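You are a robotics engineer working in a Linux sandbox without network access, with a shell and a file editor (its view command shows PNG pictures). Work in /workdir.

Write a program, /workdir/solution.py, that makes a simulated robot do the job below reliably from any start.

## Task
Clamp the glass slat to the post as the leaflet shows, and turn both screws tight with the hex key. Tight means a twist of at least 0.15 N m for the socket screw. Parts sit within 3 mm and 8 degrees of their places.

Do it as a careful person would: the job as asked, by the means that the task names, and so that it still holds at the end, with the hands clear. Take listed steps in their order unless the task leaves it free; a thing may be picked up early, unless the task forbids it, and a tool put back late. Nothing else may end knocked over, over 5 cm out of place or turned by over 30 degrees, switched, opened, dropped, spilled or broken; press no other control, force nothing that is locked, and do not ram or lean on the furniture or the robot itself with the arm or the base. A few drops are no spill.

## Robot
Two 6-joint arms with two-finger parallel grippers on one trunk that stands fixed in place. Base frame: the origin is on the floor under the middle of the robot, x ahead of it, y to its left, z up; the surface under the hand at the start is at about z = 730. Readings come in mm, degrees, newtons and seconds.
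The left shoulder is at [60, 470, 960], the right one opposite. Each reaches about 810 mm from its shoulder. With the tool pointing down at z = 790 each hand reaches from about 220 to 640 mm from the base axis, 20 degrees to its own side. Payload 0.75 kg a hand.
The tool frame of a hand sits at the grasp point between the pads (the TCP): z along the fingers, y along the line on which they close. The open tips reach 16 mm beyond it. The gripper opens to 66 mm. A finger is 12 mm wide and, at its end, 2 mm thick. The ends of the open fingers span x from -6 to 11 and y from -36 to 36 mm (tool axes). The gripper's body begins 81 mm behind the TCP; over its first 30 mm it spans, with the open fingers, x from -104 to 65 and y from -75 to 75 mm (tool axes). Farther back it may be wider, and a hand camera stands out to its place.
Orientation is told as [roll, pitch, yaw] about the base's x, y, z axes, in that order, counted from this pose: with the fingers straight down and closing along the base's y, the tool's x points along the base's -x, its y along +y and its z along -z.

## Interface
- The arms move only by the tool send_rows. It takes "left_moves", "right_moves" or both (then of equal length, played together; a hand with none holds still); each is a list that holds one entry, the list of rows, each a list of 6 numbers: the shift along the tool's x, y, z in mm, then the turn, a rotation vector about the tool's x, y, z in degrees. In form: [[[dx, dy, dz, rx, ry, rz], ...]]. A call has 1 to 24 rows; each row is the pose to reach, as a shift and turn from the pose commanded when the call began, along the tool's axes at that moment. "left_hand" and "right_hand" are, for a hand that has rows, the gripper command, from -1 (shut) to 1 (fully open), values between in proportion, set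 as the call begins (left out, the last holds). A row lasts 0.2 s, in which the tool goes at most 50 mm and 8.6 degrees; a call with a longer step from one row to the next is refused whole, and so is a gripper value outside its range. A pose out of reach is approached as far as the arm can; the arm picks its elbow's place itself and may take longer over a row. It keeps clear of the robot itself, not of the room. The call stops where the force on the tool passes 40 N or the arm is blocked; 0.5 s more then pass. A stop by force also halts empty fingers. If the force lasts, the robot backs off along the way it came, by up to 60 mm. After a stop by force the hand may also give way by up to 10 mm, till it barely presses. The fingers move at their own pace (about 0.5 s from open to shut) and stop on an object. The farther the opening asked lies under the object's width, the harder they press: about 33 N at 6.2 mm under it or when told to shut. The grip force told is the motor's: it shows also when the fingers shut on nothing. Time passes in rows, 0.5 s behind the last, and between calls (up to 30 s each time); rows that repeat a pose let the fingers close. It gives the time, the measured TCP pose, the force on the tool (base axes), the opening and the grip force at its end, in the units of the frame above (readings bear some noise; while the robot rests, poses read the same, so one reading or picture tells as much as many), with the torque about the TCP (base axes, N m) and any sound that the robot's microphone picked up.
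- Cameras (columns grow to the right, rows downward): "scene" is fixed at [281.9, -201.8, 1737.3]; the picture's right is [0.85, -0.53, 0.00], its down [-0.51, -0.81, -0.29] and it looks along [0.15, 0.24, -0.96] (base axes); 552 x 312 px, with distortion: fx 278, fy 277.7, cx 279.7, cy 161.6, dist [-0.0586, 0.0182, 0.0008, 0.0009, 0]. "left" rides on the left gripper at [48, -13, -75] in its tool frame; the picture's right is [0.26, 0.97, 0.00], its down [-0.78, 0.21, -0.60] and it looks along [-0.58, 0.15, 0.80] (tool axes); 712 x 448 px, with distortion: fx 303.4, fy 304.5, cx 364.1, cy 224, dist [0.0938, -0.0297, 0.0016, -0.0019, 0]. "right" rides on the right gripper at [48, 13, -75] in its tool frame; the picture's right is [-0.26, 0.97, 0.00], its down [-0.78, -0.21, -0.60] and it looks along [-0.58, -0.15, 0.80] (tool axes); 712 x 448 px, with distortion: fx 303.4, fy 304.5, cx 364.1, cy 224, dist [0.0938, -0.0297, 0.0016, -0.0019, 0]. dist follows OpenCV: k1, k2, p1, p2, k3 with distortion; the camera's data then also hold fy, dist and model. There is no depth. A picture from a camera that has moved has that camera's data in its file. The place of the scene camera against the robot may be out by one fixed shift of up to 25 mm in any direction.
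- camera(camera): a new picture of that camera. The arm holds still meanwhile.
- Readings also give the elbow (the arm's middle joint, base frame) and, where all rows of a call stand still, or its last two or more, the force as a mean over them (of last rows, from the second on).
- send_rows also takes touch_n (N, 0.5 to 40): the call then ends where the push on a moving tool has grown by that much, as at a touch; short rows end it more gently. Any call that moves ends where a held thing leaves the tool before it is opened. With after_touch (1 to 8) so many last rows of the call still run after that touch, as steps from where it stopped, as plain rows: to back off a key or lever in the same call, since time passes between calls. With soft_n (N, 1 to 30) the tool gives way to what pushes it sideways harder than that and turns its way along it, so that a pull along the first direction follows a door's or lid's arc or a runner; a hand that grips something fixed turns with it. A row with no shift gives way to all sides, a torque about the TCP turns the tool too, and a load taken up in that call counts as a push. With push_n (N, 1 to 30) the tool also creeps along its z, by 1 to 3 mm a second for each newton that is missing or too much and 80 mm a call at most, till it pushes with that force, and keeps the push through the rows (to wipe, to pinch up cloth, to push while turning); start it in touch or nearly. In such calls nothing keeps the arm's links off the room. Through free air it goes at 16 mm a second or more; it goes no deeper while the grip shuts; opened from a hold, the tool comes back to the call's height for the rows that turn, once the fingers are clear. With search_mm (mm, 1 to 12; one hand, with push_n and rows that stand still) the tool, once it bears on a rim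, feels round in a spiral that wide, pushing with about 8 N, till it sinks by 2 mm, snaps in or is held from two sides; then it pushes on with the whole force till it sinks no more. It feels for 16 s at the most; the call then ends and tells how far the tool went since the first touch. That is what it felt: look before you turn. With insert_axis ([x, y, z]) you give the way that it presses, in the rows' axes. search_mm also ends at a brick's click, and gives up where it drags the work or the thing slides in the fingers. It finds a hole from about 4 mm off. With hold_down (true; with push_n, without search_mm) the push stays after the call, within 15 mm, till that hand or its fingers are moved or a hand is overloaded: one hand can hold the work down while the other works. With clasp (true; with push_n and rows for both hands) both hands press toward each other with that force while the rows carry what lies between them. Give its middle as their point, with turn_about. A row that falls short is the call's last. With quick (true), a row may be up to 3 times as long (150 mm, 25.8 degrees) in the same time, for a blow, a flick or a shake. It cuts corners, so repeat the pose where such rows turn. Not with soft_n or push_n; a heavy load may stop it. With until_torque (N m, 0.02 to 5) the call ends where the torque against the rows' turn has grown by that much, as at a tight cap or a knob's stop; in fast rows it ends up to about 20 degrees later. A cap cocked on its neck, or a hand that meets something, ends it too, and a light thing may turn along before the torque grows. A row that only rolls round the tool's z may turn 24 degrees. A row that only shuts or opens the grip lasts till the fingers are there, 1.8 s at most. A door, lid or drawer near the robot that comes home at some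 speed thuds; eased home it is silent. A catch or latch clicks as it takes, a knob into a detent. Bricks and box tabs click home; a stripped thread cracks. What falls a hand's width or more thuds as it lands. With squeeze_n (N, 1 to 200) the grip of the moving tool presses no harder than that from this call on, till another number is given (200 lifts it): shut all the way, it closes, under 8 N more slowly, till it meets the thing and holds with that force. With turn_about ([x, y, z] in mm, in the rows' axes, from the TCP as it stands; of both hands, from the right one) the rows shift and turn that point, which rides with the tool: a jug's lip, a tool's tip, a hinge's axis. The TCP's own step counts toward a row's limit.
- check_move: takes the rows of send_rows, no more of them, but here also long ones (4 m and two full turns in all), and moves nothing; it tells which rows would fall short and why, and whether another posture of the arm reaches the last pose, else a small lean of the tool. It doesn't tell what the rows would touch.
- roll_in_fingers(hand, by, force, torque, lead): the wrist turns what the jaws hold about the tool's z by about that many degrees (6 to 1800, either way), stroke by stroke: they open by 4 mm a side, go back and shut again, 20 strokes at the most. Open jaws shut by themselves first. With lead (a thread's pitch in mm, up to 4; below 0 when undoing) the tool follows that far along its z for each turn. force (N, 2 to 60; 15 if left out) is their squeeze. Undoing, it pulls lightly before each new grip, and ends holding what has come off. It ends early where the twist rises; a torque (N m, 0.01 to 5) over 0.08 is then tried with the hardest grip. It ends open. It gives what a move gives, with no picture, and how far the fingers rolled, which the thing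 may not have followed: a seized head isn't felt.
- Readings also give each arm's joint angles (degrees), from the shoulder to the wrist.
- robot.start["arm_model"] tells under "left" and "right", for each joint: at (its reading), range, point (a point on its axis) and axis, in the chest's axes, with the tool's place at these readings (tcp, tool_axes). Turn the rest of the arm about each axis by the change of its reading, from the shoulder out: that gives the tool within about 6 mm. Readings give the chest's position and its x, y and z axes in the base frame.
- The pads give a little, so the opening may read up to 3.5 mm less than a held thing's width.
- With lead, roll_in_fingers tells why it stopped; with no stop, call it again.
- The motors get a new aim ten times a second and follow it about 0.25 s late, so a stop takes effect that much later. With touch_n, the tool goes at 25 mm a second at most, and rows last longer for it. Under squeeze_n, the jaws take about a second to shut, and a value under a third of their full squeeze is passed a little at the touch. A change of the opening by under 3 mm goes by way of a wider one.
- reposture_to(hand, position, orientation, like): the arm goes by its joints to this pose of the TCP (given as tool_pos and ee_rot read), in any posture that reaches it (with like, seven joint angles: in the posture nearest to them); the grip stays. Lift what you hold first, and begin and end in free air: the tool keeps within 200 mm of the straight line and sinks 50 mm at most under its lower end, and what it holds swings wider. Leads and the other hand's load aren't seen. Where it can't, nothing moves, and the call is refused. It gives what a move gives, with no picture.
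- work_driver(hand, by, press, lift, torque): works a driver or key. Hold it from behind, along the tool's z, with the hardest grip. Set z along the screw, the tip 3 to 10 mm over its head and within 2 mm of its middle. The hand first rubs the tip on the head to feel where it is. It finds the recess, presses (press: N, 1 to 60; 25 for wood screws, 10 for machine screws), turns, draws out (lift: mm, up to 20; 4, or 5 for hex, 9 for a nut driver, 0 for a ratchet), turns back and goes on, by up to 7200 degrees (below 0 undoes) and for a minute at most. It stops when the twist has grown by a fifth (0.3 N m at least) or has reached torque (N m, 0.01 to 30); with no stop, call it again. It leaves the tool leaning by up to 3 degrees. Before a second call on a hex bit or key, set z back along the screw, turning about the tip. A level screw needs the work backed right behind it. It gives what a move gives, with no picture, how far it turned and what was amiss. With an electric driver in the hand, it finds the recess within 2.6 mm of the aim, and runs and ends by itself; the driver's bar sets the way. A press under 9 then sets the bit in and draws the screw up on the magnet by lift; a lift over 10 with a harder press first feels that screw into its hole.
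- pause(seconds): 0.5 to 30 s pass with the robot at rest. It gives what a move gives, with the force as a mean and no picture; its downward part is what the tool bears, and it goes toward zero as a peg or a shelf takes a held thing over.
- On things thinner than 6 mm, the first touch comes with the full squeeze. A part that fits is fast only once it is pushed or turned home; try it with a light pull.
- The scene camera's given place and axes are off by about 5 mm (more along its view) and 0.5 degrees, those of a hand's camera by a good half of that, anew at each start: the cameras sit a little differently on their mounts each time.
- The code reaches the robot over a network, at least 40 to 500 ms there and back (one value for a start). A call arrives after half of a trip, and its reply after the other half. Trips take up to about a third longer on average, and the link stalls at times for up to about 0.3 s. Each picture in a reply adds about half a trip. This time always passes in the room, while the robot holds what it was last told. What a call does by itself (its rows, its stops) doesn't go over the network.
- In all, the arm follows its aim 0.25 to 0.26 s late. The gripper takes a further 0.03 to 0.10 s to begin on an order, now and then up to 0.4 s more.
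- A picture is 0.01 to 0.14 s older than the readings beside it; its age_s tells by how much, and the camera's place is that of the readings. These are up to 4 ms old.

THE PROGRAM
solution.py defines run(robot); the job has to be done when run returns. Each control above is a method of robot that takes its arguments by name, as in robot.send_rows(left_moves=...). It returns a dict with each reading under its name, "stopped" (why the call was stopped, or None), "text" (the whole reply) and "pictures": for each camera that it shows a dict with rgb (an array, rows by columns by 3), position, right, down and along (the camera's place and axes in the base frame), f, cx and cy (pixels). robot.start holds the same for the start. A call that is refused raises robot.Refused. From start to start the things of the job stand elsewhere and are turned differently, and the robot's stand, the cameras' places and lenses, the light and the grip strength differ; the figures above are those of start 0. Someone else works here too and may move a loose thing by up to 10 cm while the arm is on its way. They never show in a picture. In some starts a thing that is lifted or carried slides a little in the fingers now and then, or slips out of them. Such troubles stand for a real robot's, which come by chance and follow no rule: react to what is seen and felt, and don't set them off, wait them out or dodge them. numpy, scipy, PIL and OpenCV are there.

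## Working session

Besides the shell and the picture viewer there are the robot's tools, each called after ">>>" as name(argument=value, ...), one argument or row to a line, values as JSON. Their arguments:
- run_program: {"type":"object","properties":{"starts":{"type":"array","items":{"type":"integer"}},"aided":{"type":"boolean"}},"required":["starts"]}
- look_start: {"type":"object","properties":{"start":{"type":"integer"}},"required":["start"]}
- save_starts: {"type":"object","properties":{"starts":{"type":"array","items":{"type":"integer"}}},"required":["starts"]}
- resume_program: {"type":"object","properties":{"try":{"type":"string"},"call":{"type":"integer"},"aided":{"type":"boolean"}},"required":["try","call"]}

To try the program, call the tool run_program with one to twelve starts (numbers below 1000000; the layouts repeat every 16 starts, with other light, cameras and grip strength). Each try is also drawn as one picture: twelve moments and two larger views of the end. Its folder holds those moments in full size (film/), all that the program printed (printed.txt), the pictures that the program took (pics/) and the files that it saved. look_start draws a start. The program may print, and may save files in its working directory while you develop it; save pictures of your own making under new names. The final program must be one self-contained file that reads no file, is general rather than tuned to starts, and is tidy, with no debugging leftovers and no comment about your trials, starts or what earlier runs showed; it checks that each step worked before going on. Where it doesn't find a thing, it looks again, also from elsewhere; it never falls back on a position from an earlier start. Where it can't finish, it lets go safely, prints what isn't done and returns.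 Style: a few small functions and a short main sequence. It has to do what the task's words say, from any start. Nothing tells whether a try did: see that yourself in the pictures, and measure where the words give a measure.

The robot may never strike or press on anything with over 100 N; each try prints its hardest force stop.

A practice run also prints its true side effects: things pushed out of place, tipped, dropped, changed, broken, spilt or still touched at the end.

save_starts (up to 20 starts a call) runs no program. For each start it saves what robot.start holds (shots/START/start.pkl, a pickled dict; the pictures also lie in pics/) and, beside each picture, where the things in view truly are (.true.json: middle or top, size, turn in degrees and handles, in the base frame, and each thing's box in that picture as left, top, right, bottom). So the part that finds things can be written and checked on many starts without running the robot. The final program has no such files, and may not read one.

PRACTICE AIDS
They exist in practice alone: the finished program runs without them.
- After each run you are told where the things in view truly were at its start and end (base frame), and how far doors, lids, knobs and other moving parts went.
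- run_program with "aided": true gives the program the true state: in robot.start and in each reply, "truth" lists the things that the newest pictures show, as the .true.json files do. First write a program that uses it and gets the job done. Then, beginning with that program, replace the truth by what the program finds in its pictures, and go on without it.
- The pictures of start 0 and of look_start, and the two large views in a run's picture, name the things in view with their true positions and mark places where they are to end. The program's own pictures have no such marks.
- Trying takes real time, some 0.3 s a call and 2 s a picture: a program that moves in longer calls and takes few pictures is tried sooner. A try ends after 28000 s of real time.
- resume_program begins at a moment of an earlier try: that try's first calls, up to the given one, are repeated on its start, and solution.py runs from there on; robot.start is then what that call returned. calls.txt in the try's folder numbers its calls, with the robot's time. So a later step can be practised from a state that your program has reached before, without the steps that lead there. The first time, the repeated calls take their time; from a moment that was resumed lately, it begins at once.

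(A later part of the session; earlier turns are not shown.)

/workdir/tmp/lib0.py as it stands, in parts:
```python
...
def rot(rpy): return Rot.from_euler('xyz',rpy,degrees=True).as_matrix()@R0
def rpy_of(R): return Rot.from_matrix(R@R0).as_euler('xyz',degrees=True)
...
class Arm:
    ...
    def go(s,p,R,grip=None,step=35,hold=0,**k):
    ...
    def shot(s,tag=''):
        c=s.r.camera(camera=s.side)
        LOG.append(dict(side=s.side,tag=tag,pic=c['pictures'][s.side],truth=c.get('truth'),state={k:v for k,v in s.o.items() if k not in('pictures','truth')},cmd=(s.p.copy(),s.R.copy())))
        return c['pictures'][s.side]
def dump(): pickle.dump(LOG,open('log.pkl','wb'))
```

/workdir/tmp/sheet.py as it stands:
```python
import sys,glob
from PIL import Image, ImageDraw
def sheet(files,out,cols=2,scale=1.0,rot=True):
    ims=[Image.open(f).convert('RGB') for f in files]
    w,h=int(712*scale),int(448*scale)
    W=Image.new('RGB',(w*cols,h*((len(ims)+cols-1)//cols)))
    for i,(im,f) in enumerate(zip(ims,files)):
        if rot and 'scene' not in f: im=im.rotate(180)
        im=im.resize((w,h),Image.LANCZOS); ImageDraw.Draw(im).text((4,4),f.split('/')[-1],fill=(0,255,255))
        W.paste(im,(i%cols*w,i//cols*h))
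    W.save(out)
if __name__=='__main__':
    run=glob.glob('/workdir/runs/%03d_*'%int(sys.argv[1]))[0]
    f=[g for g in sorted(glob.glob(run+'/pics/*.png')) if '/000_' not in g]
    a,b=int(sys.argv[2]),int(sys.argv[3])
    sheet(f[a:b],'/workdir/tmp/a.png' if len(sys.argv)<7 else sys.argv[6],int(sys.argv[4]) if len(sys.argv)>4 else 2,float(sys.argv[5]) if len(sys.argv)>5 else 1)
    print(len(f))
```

View /workdir/tmp/a.png

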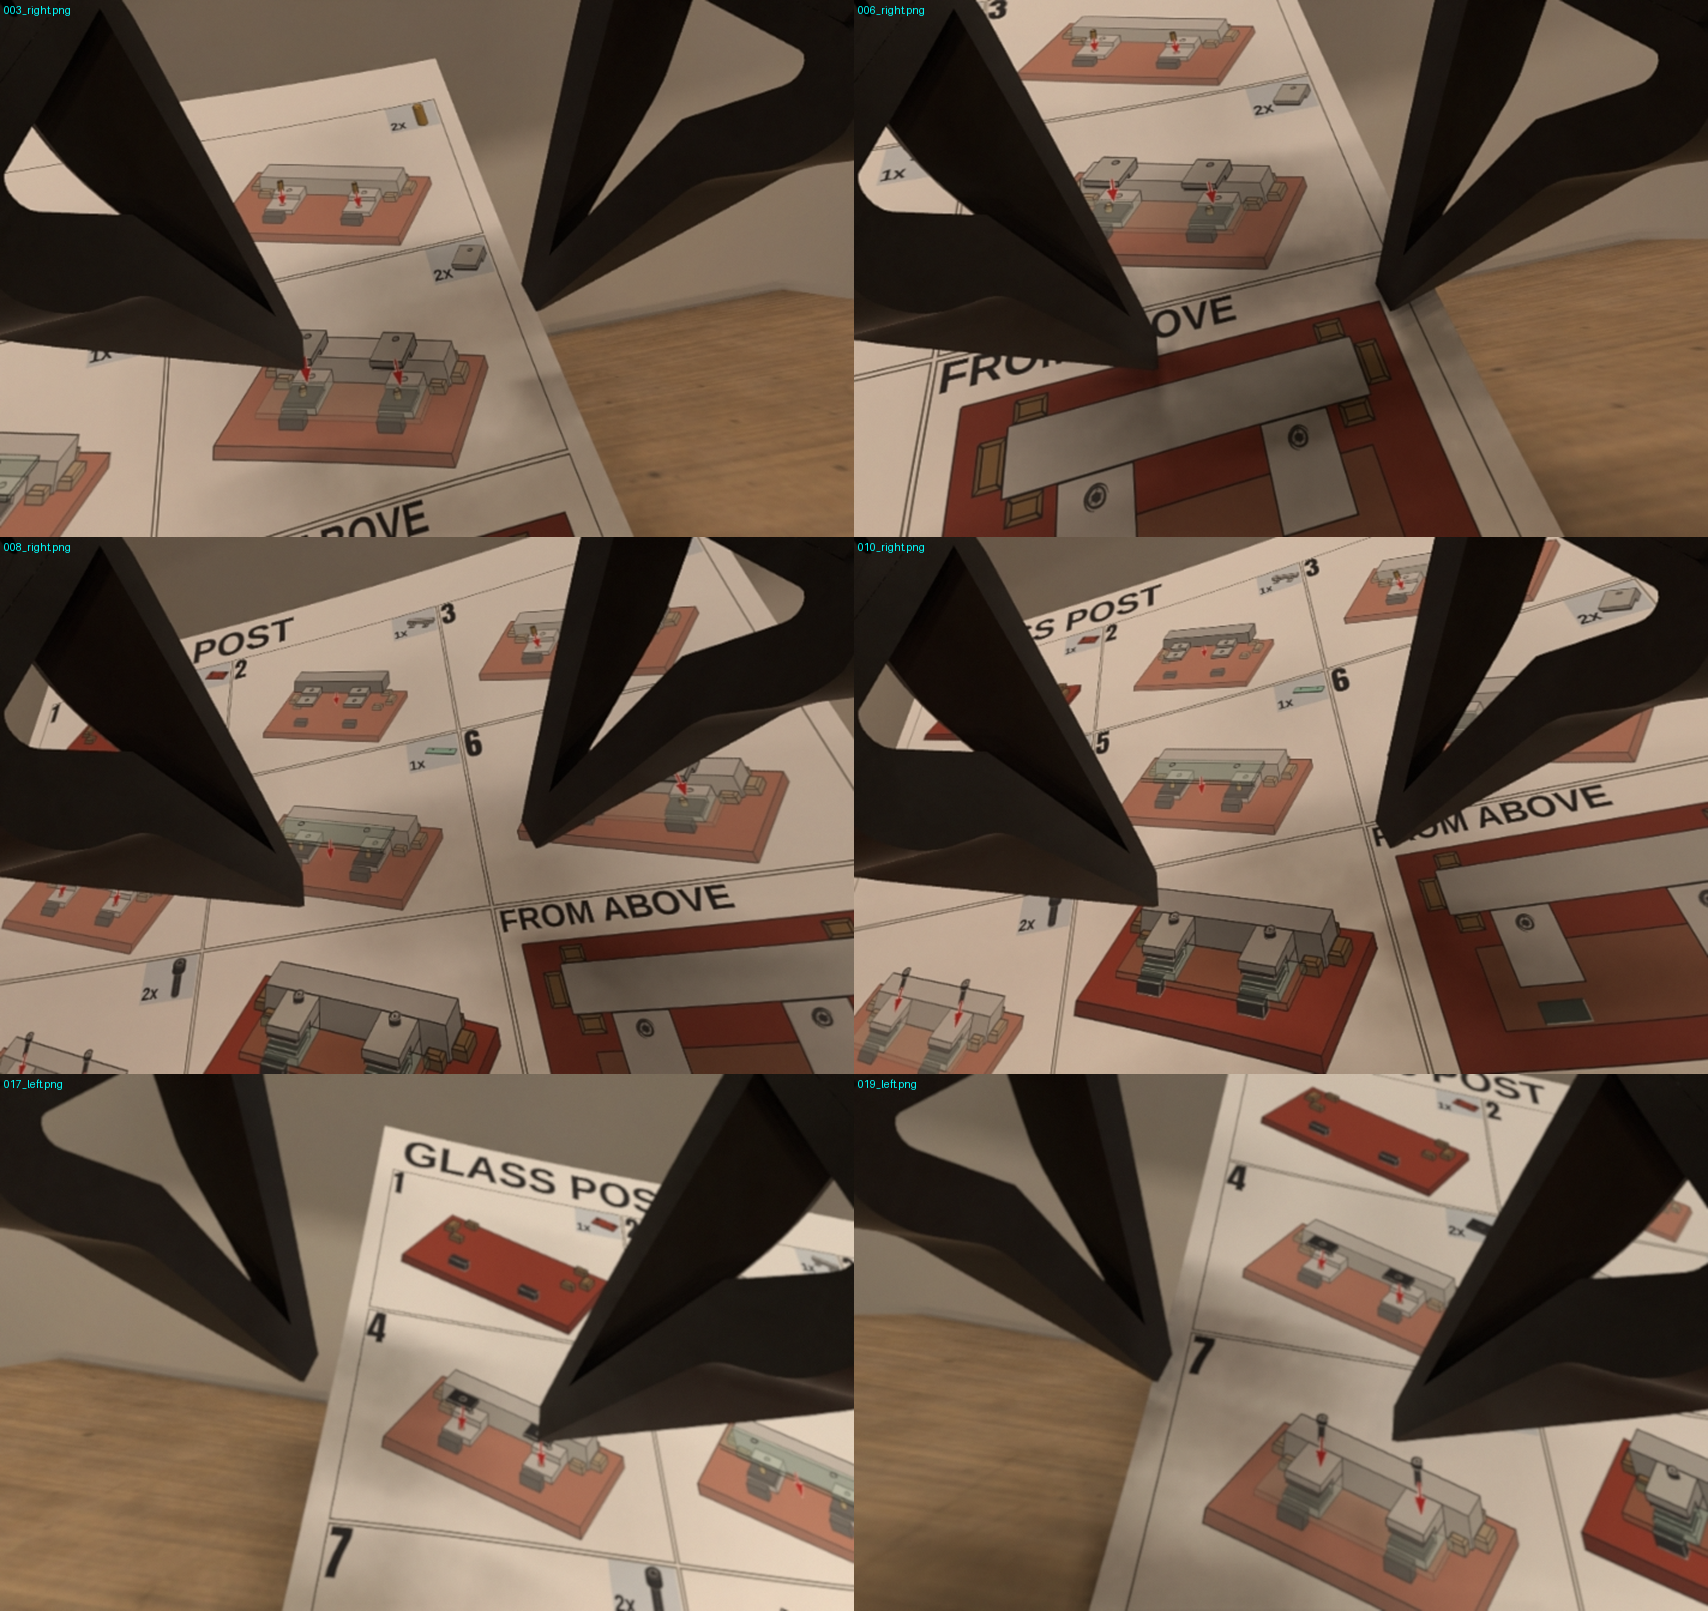

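```bash
cd /workdir; cat > solution.py <<'EOF'
import sys; sys.path.insert(0,'/workdir/tmp')
from lib0 import *
def view(arm,T,rpy,dist,tag='',look=(-0.33,0,0.94)):
    R=rot(rpy); look=np.array(look,float); look[1]=-0.1 if arm.side=='right' else 0.1
    cam=np.array(T)-R@look*dist
    p=cam-R@np.array([48,13 if arm.side=='right' else -13,-75])
    if p[2]<812: p[2]=812
    up=arm.p.copy(); up[2]=max(up[2],880); 
    if arm.p[2]<880: arm.go(up,arm.R)
    q=p.copy(); q[2]=max(q[2],880)
    if arm.go(q,R) and arm.go(p,R): arm.shot(tag)
def run(robot):
    r=Arm(robot,'right'); l=Arm(robot,'left')
    l.go([350,400,1000],[0,0,0])
    view(r,[533,10,755],[0,-10,20],260,'jig')
    view(r,[580,-100,760],[0,-10,20],150,'jigR')
    view(r,[580,-100,760],[20,-35,20],150,'jigR')
    view(r,[480,-50,760],[0,-10,20],150,'rest')
    view(r,[352,10,760],[0,10,0],260,'post')
    view(r,[335,-50,760],[0,10,0],140,'postR')
    view(r,[335,-50,760],[0,0,80],140,'postR')
    view(r,[335,-50,760],[0,-30,80],140,'postR')
    view(r,[373,-194,755],[0,0,0],135,'pin')
    view(r,[420,-183,760],[0,-30,0],135,'screw')
    view(r,[412,-358,760],[0,0,0],135,'screw')
    view(r,[523,-240,800],[0,-40,0],200,'key')
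    r.go([400,-350,1000],[0,0,0])
    view(l,[408,225,758],[0,10,-90],240,'glass')
    view(l,[408,225,758],[0,-20,-90],180,'glass')
    view(l,[408,325,753],[0,0,0],135,'pad')
    view(l,[408,325,753],[0,-35,0],135,'pad')
    view(l,[495,374,751],[0,10,0],135,'cover')
    view(l,[495,374,751],[0,-35,0],135,'cover')
    view(l,[495,374,751],[0,-35,-45],135,'cover')
    view(l,[495,374,751],[0,-35,45],135,'cover')
    view(l,[405,393,751],[0,-35,-45],135,'cover')
    view(l,[405,393,751],[0,-35,45],135,'cover')
    view(l,[580,120,760],[0,-10,-20],150,'jigL')
    view(l,[533,10,755],[0,-10,-20],260,'jig')
    dump()
EOF
```

```text
(no output)
```

>>> run_program(
  starts=[0],
  aided=true,
)

```text
start 0: the program ran to its end; ended at 94 s after 83 calls; force stops 0; side effects: none; picture: runs/005_start0/film.png
truly, at the start (base frame, mm): clamp post middle [352.0, 10.0, 762.0], turned -90.0 degrees; glass slat middle [408.0, 225.0, 758.0], turned 0.0 degrees; safety pin middle [373.0, -194.0, 754.0], turned 137.0 degrees; rubber pad middle [338.0, 325.0, 753.0], turned -90.0 degrees; clamp cover middle [495.0, 374.0, 751.0], turned 139.0 degrees; safety pin middle [298.0, -214.0, 754.0], turned 16.0 degrees; rubber pad middle [408.0, 325.0, 753.0], turned -90.0 degrees; clamp cover middle [405.0, 393.0, 751.0], turned -45.0 degrees; socket screw middle [412.0, -358.0, 759.0], turned 58.0 degrees; socket screw middle [420.0, -183.0, 759.0], turned -8.0 degrees; hex key middle [523.0, -240.0, 796.0], turned -90.0 degrees; cream job board middle [463.0, 10.0, 758.0], turned -90.0 degrees; clamping jig middle [533.0, 10.0, 759.0], turned -90.0 degrees
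truly, at the end (base frame, mm): clamp post middle [352.0, 10.0, 762.0], turned -90.0 degrees; glass slat middle [408.0, 225.0, 758.0], turned 0.0 degrees; clamp cover middle [495.0, 374.0, 751.0], turned 139.0 degrees; clamp cover middle [405.0, 393.0, 751.0], turned -45.0 degrees; socket screw middle [412.0, -358.0, 759.0], turned 58.0 degrees; socket screw middle [420.0, -183.0, 759.0], turned -8.0 degrees; clamping jig middle [533.0, 10.0, 759.0], turned -90.0 degrees; cream job board middle [463.0, 10.0, 758.0], turned -90.0 degrees; hex key middle [522.0, -241.0, 796.0], turned -78.0 degrees; leaflet middle [799.0, -53.0, 863.0], turned -84.0 degrees; cloth middle [552.0, -561.0, 741.0]
  0. -35.   0.] err [-3.4  2.1 -6.6] [ 1.2  1.1 -1. ] None [-0.3, 0.8, -4.5] []
left [507.4 373.5 880. ] [ 0. 10.  0.] err [-0.9 -1.   2.7] [ 0.1  0.1 -0.1] None [-9.2, 2.5, -0.6] []
left [507.4 373.5 812. ] [ 0. 10.  0.] err [3.6 0.8 6.8] [-0.1 -0.  -0.3] None [1.5, -0.6, 2.1] []
left [507.4 373.5 880. ] [ 0. 10.  0.] err [ -2.3   1.8 -16.2] [ 0.3  2.3 -0.5] None [-1.1, -0.5, -3.8] []
left [468.1 373.5 880. ] [  0. -35.   0.] err [ 1.2  1.8 -5.2] [0.5 1.8 0.5] None [6.2, -2.0, -2.0] []
left [468.1 373.5 812. ] [  0. -35.   0.] err [ 3.3 -1.2  7.9] [-0.2 -0.5  0.5] None [0.0, 0.7, 1.2] []
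left [468.1 373.5 880. ] [  0. -35.   0.] err [-2.5  1.4 -8.2] [ 0.9  1.7 -1.1] None [-1.6, 0.9, -4.2] []
left [475.6 392.7 880. ] [  0. -35. -45.] err [-2.7 -0.8  3. ] [ 0.   0.1 -0.2] None [-5.9, -0.4, 0.8] []
left [475.6 392.7 812. ] [  0. -35. -45.] err [ 0.8 -0.4  8.6] [ 0.4 -0.5 -1. ] None [1.4, 0.1, 2.3] []
left [475.6 392.7 880. ] [  0. -35. -45.] err [ -6.    1.6 -11.3] [-1.7  1.2  0.8] None [0.0, -1.4, -3.8] []
left [476.3 354.6 880. ] [  0. -35.  45.] err [-1.7  1.4  3.1] [ 0.3  0.2 -0.5] None [-5.7, 3.0, 0.7] []
left [476.3 354.6 812. ] [  0. -35.  45.] err [-0.4 -2.5  7.1] [-0.2  0.2  0.5] None [1.9, -1.8, 2.8] []
left [476.3 354.6 880. ] [  0. -35.  45.] err [ -4.3  -1.3 -11.5] [ 2.2  0.7 -1.3] None [0.1, 0.2, -3.9] []
left [385.6 411.7 880. ] [  0. -35. -45.] err [-3.1 -1.5 -0.3] [-0.7  0.6  0.4] None [-0.9, -1.0, -1.8] []
left [385.6 411.7 812. ] [  0. -35. -45.] err [ 3.1 -2.   8.1] [ 0.5 -0.6 -0.8] None [1.5, 0.9, 2.1] []
left [385.6 411.7 880. ] [  0. -35. -45.] err [-7.1  0.  -4.4] [-1.4  0.7  0.8] None [-0.3, -1.3, -4.3] []
left [386.3 373.6 880. ] [  0. -35.  45.] err [-0.9  2.8  4.6] [ 0.  -0.  -0.8] None [-4.9, 3.8, 0.2] []
left [386.3 373.6 812. ] [  0. -35.  45.] err [0.1 1.9 9.3] [-0.7 -0.   0.6] None [0.9, -0.6, 2.5] []
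left [386.3 373.6 880. ] [  0. -35.  45.] err [-2.8  2.2 -5.8] [ 1.6  0.4 -1. ] None [-0.3, 1.1, -3.9] []
left [567.2 122.5 880. ] [  0. -10. -20.] err [-3.5  3.2 -3.1] [ 0.5  0.8 -0.1] None [-9.7, 6.1, -0.4] []
left [567.2 122.5 824.7] [  0. -10. -20.] err [ 0.1 -0.2  3.6] [ 0.2  0.4 -0.3] None [3.0, -1.8, 2.4] []
left [567.2 122.5 880. ] [  0. -10. -20.] err [ -1.8   1.7 -11.5] [0.5 1.6 0.1] None [-6.7, 5.4, -1.2] []
left [465.9  20.6 915.3] [  0. -10. -20.] err [-1.3  1.3 -3.6] [ 0.5  1.  -0.3] None [-8.5, 10.5, -2.2] []
left [465.9  20.6 915.3] [  0. -10. -20.] err [-1.3  1.3 -3.6] [ 0.6  1.  -0.3] None [-2.1, 2.6, -0.5] []
```

```bash
cd /workdir; python3 tmp/sheet.py 5 0 6 2 1.1 tmp/a.png; python3 tmp/sheet.py 5 6 12 2 1.1 tmp/b.png; grep -n "too far" runs/005_start0/printed.txt
```

```text
21
21
2:too far [ 4.65930992e+02 -5.76811467e-01  9.15262532e+02] 609.810886794205
3:too far [ 567.15822471 -102.54566842  880.        ] 604.3893469247956
10:too far [344.19026823  23.         933.39033448] 611.3744104622901
```

View /workdir/tmp/a.png

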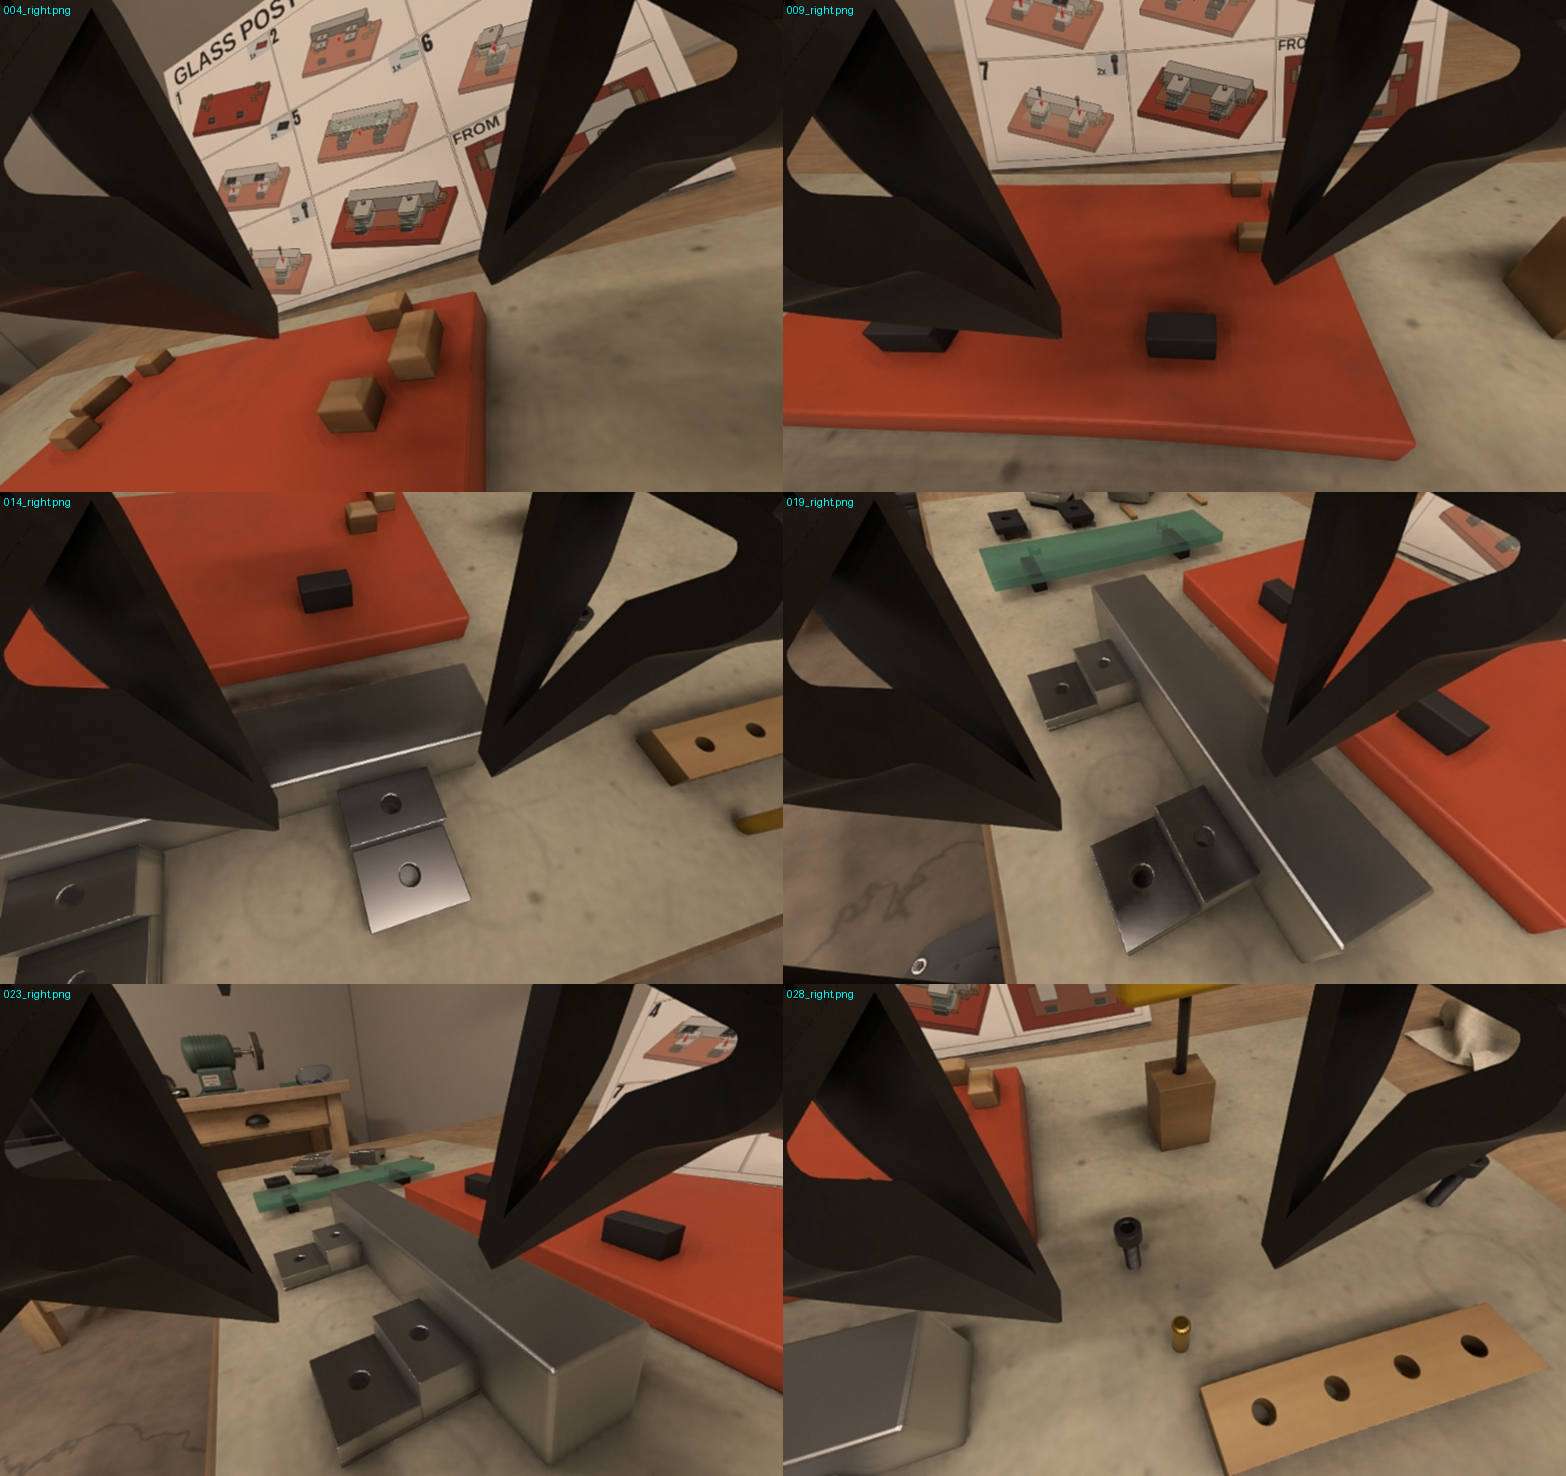

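View /workdir/tmp/b.png

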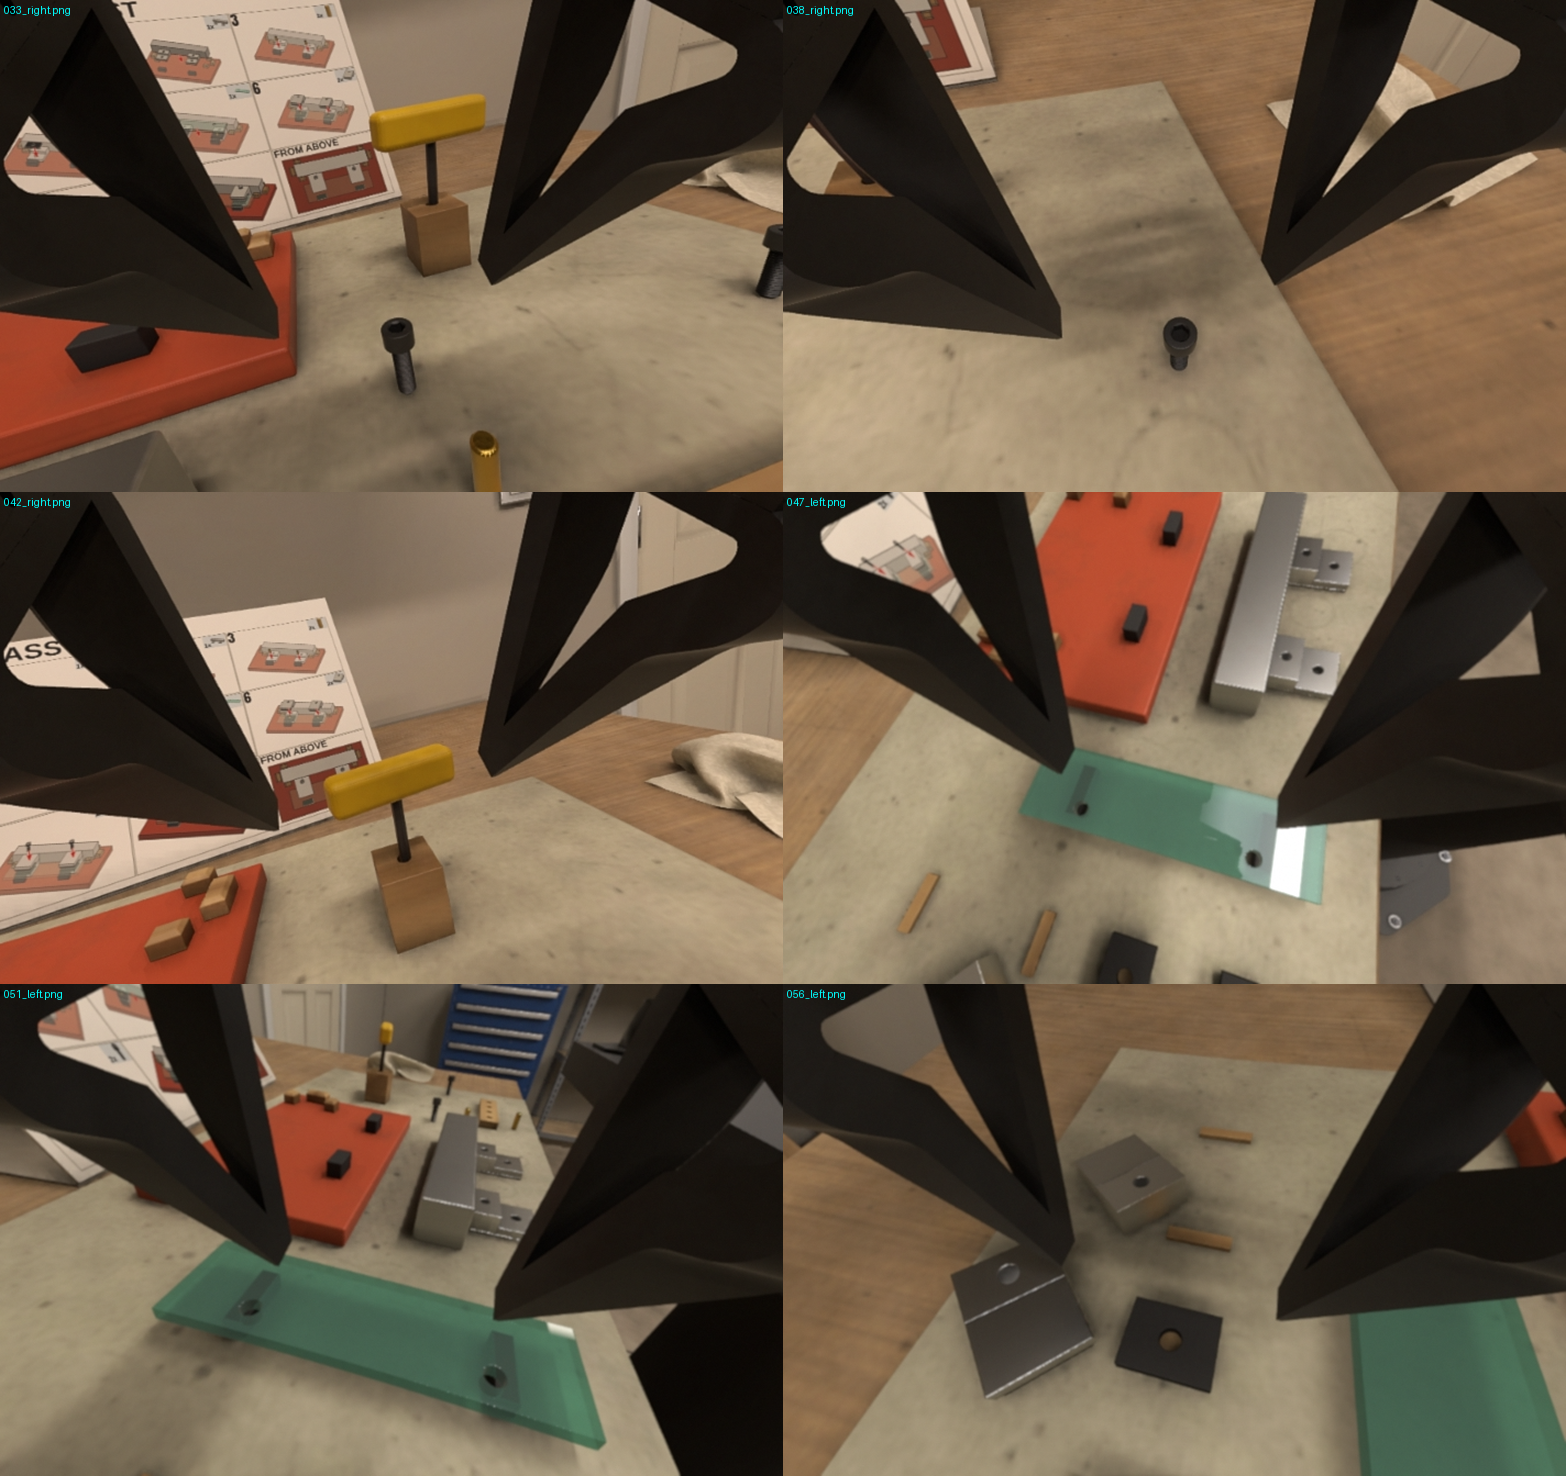

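```bash
cd /workdir; python3 tmp/sheet.py 5 12 21 3 0.85 tmp/a.png; python3 - <<'EOF'
from PIL import Image
import glob
f=[g for g in sorted(glob.glob('/workdir/runs/005_start0/pics/*.png')) if '/000_' not in g]
W=Image.new('RGB',(1600,800))
for i,g in enumerate(f[11:19]):
    im=Image.open(g).rotate(180).crop((250,200,450,400)).resize((400,400),Image.LANCZOS)
    W.paste(im,(i%4*400,i//4*400))
W.save('/workdir/tmp/b.png')
EOF
```

```text
21
```

View /workdir/tmp/a.png

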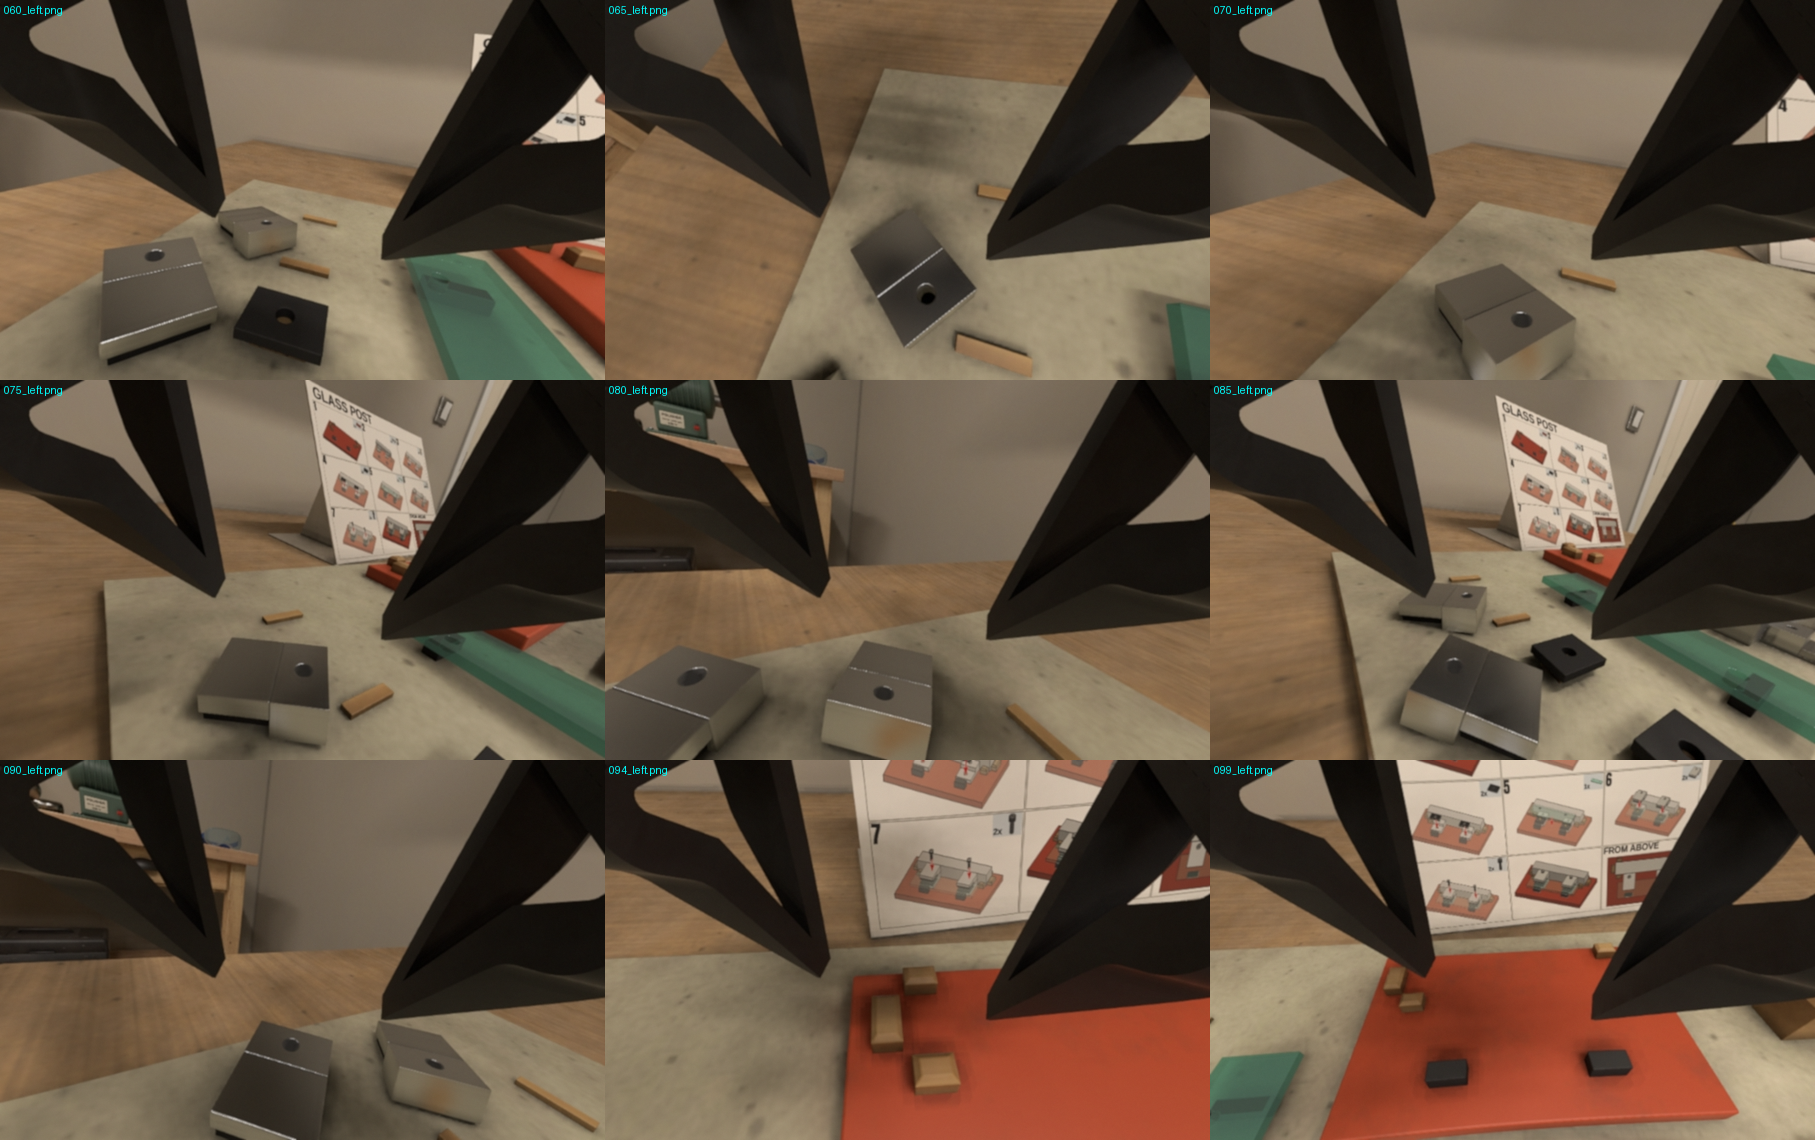

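View /workdir/tmp/b.png

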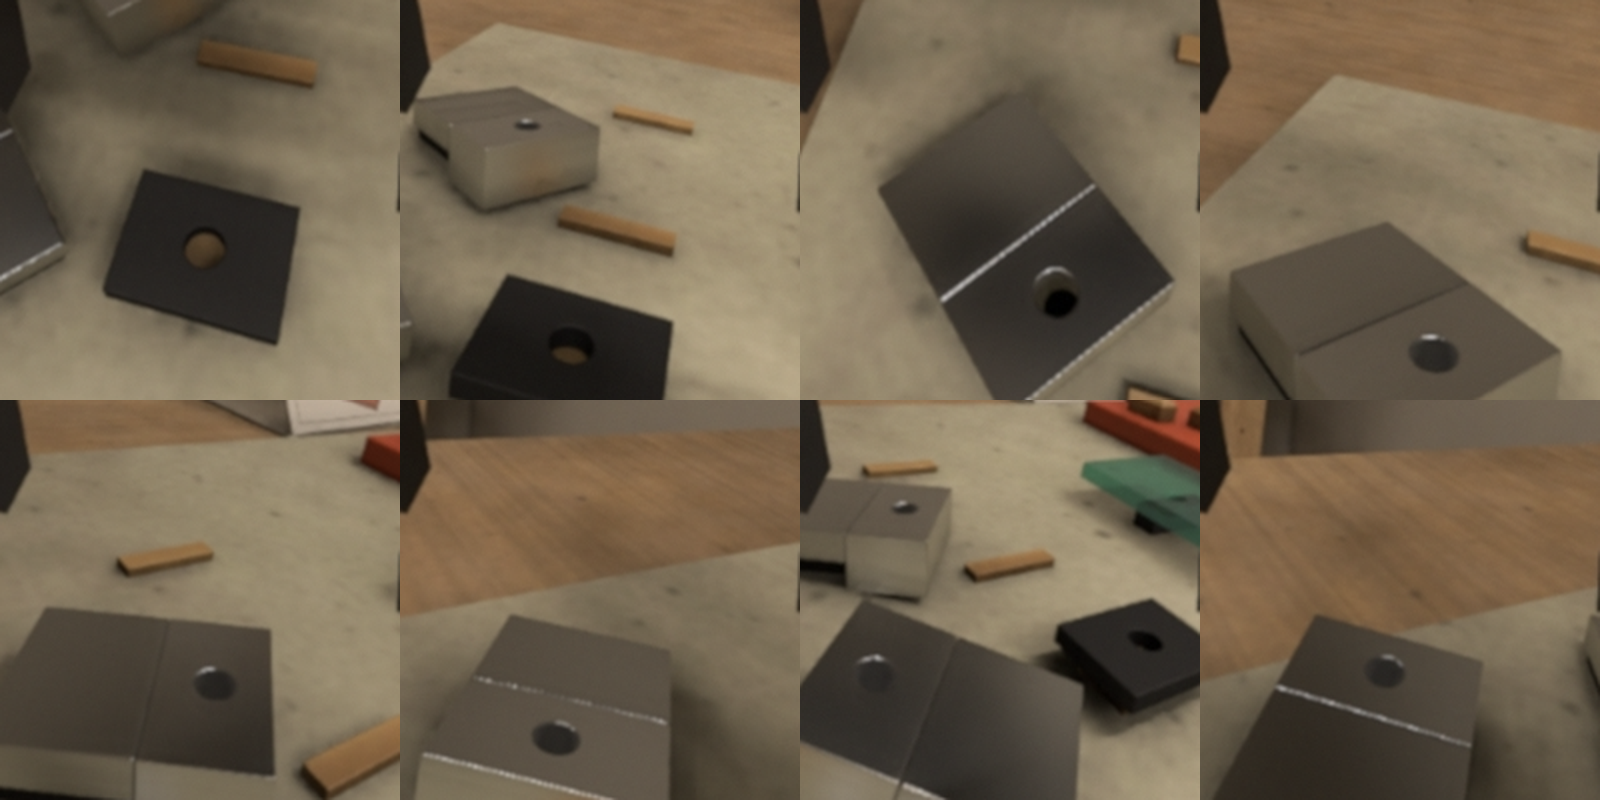

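```bash
cd /workdir; cat > solution.py <<'EOF'
import sys; sys.path.insert(0,'/workdir/tmp')
from lib0 import *
def run(robot):
    r=Arm(robot,'right'); l=Arm(robot,'left')
    l.go([350,400,1000],[0,0,0])
    R=Rot.from_euler('z',35,degrees=True).as_matrix()@rot([0,-35,0])
    p0=np.array([500,-60,830.])
    r.go(p0+[0,0,80],R); r.go(p0,R); r.shot('a')
    print('small steps')
    for ax in range(3):
        for k in (2,4,6,8,10,12,10,8,6,4,2,0,-2,-4,-6,-8,-10,-12):
            d=np.zeros(3); d[ax]=k
            o=r.go(p0+d,R); print('   ',ax,k,(o['right_tool_pos']-p0).round(1),o['right_joint angles'])
            if k in (12,-12): r.shot('s%d'%ax)
        r.go(p0,R)
    print('wait')
    for i in range(3):
        o=robot.pause(seconds=2); print(o['right_tool_pos'],o['right_ee_rot'],o['right_force'])
    print('dither')
    for amp in (20,12):
      for sgn in (1,-1):
        rows=[]
        for i in range(12):
            a=sgn*amp*(1-i/12)*(-1)**i
            rows.append([*(R.T@np.array([-0.5*a,-0.3*a,a*.8])),0,0,0])
        rows.append([0]*6)
        o=robot.send_rows(right_moves=[rows]); print(amp,sgn,(o['right_tool_pos']-p0).round(1),(o['right_ee_rot']-rpy_of(R)).round(1),o['right_force'],o['time'])
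    # jig
    R=rot([0,-10,0])
    r.go([480,-160,860],R,grip=-1); r.go([480,-160,790],R); r.shot('b'); r.go([480,-160,762],R,step=10,touch_n=8); r.shot('b')
    o=r.go([480,-125,762],R,step=4,touch_n=25); print(o['text']); r.shot('b')
    o=robot.send_rows(right_moves=[[[0,0,0,0,0,0]]*3]); print(o['text'])
    o=robot.send_rows(right_moves=[[[0,-15,0,0,0,0]]*2]); print(o['text'])
    o=robot.send_rows(right_moves=[[[0,0,-30,0,0,0],[0,0,-60,0,0,0]]]); print(o['text'])
    dump()
EOF
```

```text
(no output)
```

>>> run_program(
  starts=[0],
  aided=true,
)

```text
start 0: the program ran to its end; ended at 83 s after 84 calls; force stops 0; side effects: none; picture: runs/006_start0/film.png
truly, at the start (base frame, mm): clamp post middle [352.0, 10.0, 762.0], turned -90.0 degrees; glass slat middle [408.0, 225.0, 758.0], turned 0.0 degrees; safety pin middle [373.0, -194.0, 754.0], turned 137.0 degrees; rubber pad middle [338.0, 325.0, 753.0], turned -90.0 degrees; clamp cover middle [495.0, 374.0, 751.0], turned 139.0 degrees; safety pin middle [298.0, -214.0, 754.0], turned 16.0 degrees; rubber pad middle [408.0, 325.0, 753.0], turned -90.0 degrees; clamp cover middle [405.0, 393.0, 751.0], turned -45.0 degrees; socket screw middle [412.0, -358.0, 759.0], turned 58.0 degrees; socket screw middle [420.0, -183.0, 759.0], turned -8.0 degrees; hex key middle [523.0, -240.0, 796.0], turned -90.0 degrees; cream job board middle [463.0, 10.0, 758.0], turned -90.0 degrees; clamping jig middle [533.0, 10.0, 759.0], turned -90.0 degrees
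truly, at the end (base frame, mm): clamp post middle [352.0, 10.0, 762.0], turned -90.0 degrees; glass slat middle [408.0, 225.0, 758.0], turned 0.0 degrees; rubber pad middle [338.0, 325.0, 753.0], turned -90.0 degrees; clamp cover middle [495.0, 374.0, 751.0], turned 139.0 degrees; rubber pad middle [408.0, 325.0, 753.0], turned -90.0 degrees; clamp cover middle [405.0, 393.0, 751.0], turned -45.0 degrees; socket screw middle [420.0, -183.0, 759.0], turned -8.0 degrees; hex key middle [523.0, -240.0, 796.0], turned -90.0 degrees; cream job board middle [463.0, 10.0, 758.0], turned -90.0 degrees; clamping jig middle [536.0, 15.0, 759.0], turned -90.0 degrees; leaflet middle [799.0, -53.0, 863.0], turned -84.0 degrees; cloth middle [552.0, -561.0, 741.0]
ngles: [40.8, 46.7, 0.0, 75.1, -8.8, 52.0, 45.8]
right_elbow: [256.4, -300.2, 1123.5]
right joints allow a turn about the tool's z of: [130.0, -220.0]
chest position: [-0.2, -0.2, 959.9]
chest axes: [[1.0, 0.0, 0.0002], [0.0, 1.0, 0.0002], [-0.0002, -0.0002, 1.0]]
time: 81.3
left_tool_pos: [351.4, 399.2, 1000.6]
left_ee_rot: [0.2, 0.7, 0.0]
left_force: [0.8, -0.7, 0.6]
left_mean force: [0.82, -0.39, -0.07]
left_moment: [0.02, 0.04, 0.01]
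left_width: 66.0
left_grasp_force: 0.0
left_joint angles: [13.7, -9.4, 0.0, 112.0, 0.0, 78.2, 13.6]
left_elbow: [67.7, 468.8, 1268.6]
right_tool_pos: [482.4, -137.8, 767.7]
right_ee_rot: [-1.1, -9.5, 0.1]
right_force: [-11.3, -16.5, 7.2]
right_mean force: [-11.51, -16.26, 7.26]
right_moment: [0.14, -0.02, 0.13]
right_width: 0.1
right_grasp_force: 25.0
right_joint angles: [40.8, 46.7, 0.0, 75.1, -8.8, 52.1, 45.8]
right_elbow: [255.3, -301.0, 1121.1]
right joints allow a turn about the tool's z of: [130.0, -220.0]
chest position: [-0.2, -0.2, 959.9]
chest axes: [[1.0, 0.0, 0.0002], [0.0, 1.0, 0.0002], [-0.0002, -0.0002, 1.0]]
time: 82.3
left_tool_pos: [351.4, 399.2, 1000.7]
left_ee_rot: [0.2, 0.7, 0.0]
left_force: [0.8, -0.1, -0.3]
left_moment: [-0.03, 0.06, 0.02]
left_width: 66.0
left_grasp_force: 0.1
left_joint angles: [13.7, -9.4, 0.0, 112.0, 0.0, 78.2, 13.6]
left_elbow: [67.7, 468.8, 1268.6]
right_tool_pos: [477.4, -141.2, 760.8]
right_ee_rot: [-0.7, -9.3, 0.2]
right_force: [5.0, 3.7, -1.6]
right_moment: [-0.16, 0.12, -0.04]
right_width: 0.1
right_grasp_force: 25.5
right_joint angles: [40.7, 46.4, 0.0, 77.2, -8.5, 50.1, 45.6]
right_elbow: [256.8, -299.5, 1124.1]
right joints allow a turn about the tool's z of: [130.0, -220.0]
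chest position: [0.0, -0.0, 959.9]
chest axes: [[1.0, 0.0, 0.0], [0.0, 1.0, 0.0], [0.0, 0.0, 1.0]]
time: 83.3
left_tool_pos: [351.4, 399.2, 1000.7]
left_ee_rot: [0.2, 0.7, 0.0]
left_force: [0.3, 0.3, 0.4]
left_moment: [0.02, 0.04, 0.02]
left_width: 66.0
left_grasp_force: 0.1
left_joint angles: [13.7, -9.4, 0.0, 112.0, 0.0, 78.2, 13.6]
left_elbow: [67.7, 468.8, 1268.6]
right_tool_pos: [467.9, -142.5, 806.6]
right_ee_rot: [-1.3, -8.5, 0.1]
right_force: [4.9, 3.7, -3.3]
right_moment: [0.08, -0.15, 0.05]
right_width: 0.1
right_grasp_force: 25.3
right_joint angles: [41.3, 40.6, 0.0, 78.2, -7.9, 55.8, 45.3]
right_elbow: [240.0, -311.4, 1149.7]
right joints allow a turn about the tool's z of: [130.0, -220.0]
chest position: [0.0, -0.0, 959.9]
chest axes: [[1.0, 0.0, 0.0], [0.0, 1.0, 0.0], [0.0, 0.0, 1.0]]
```

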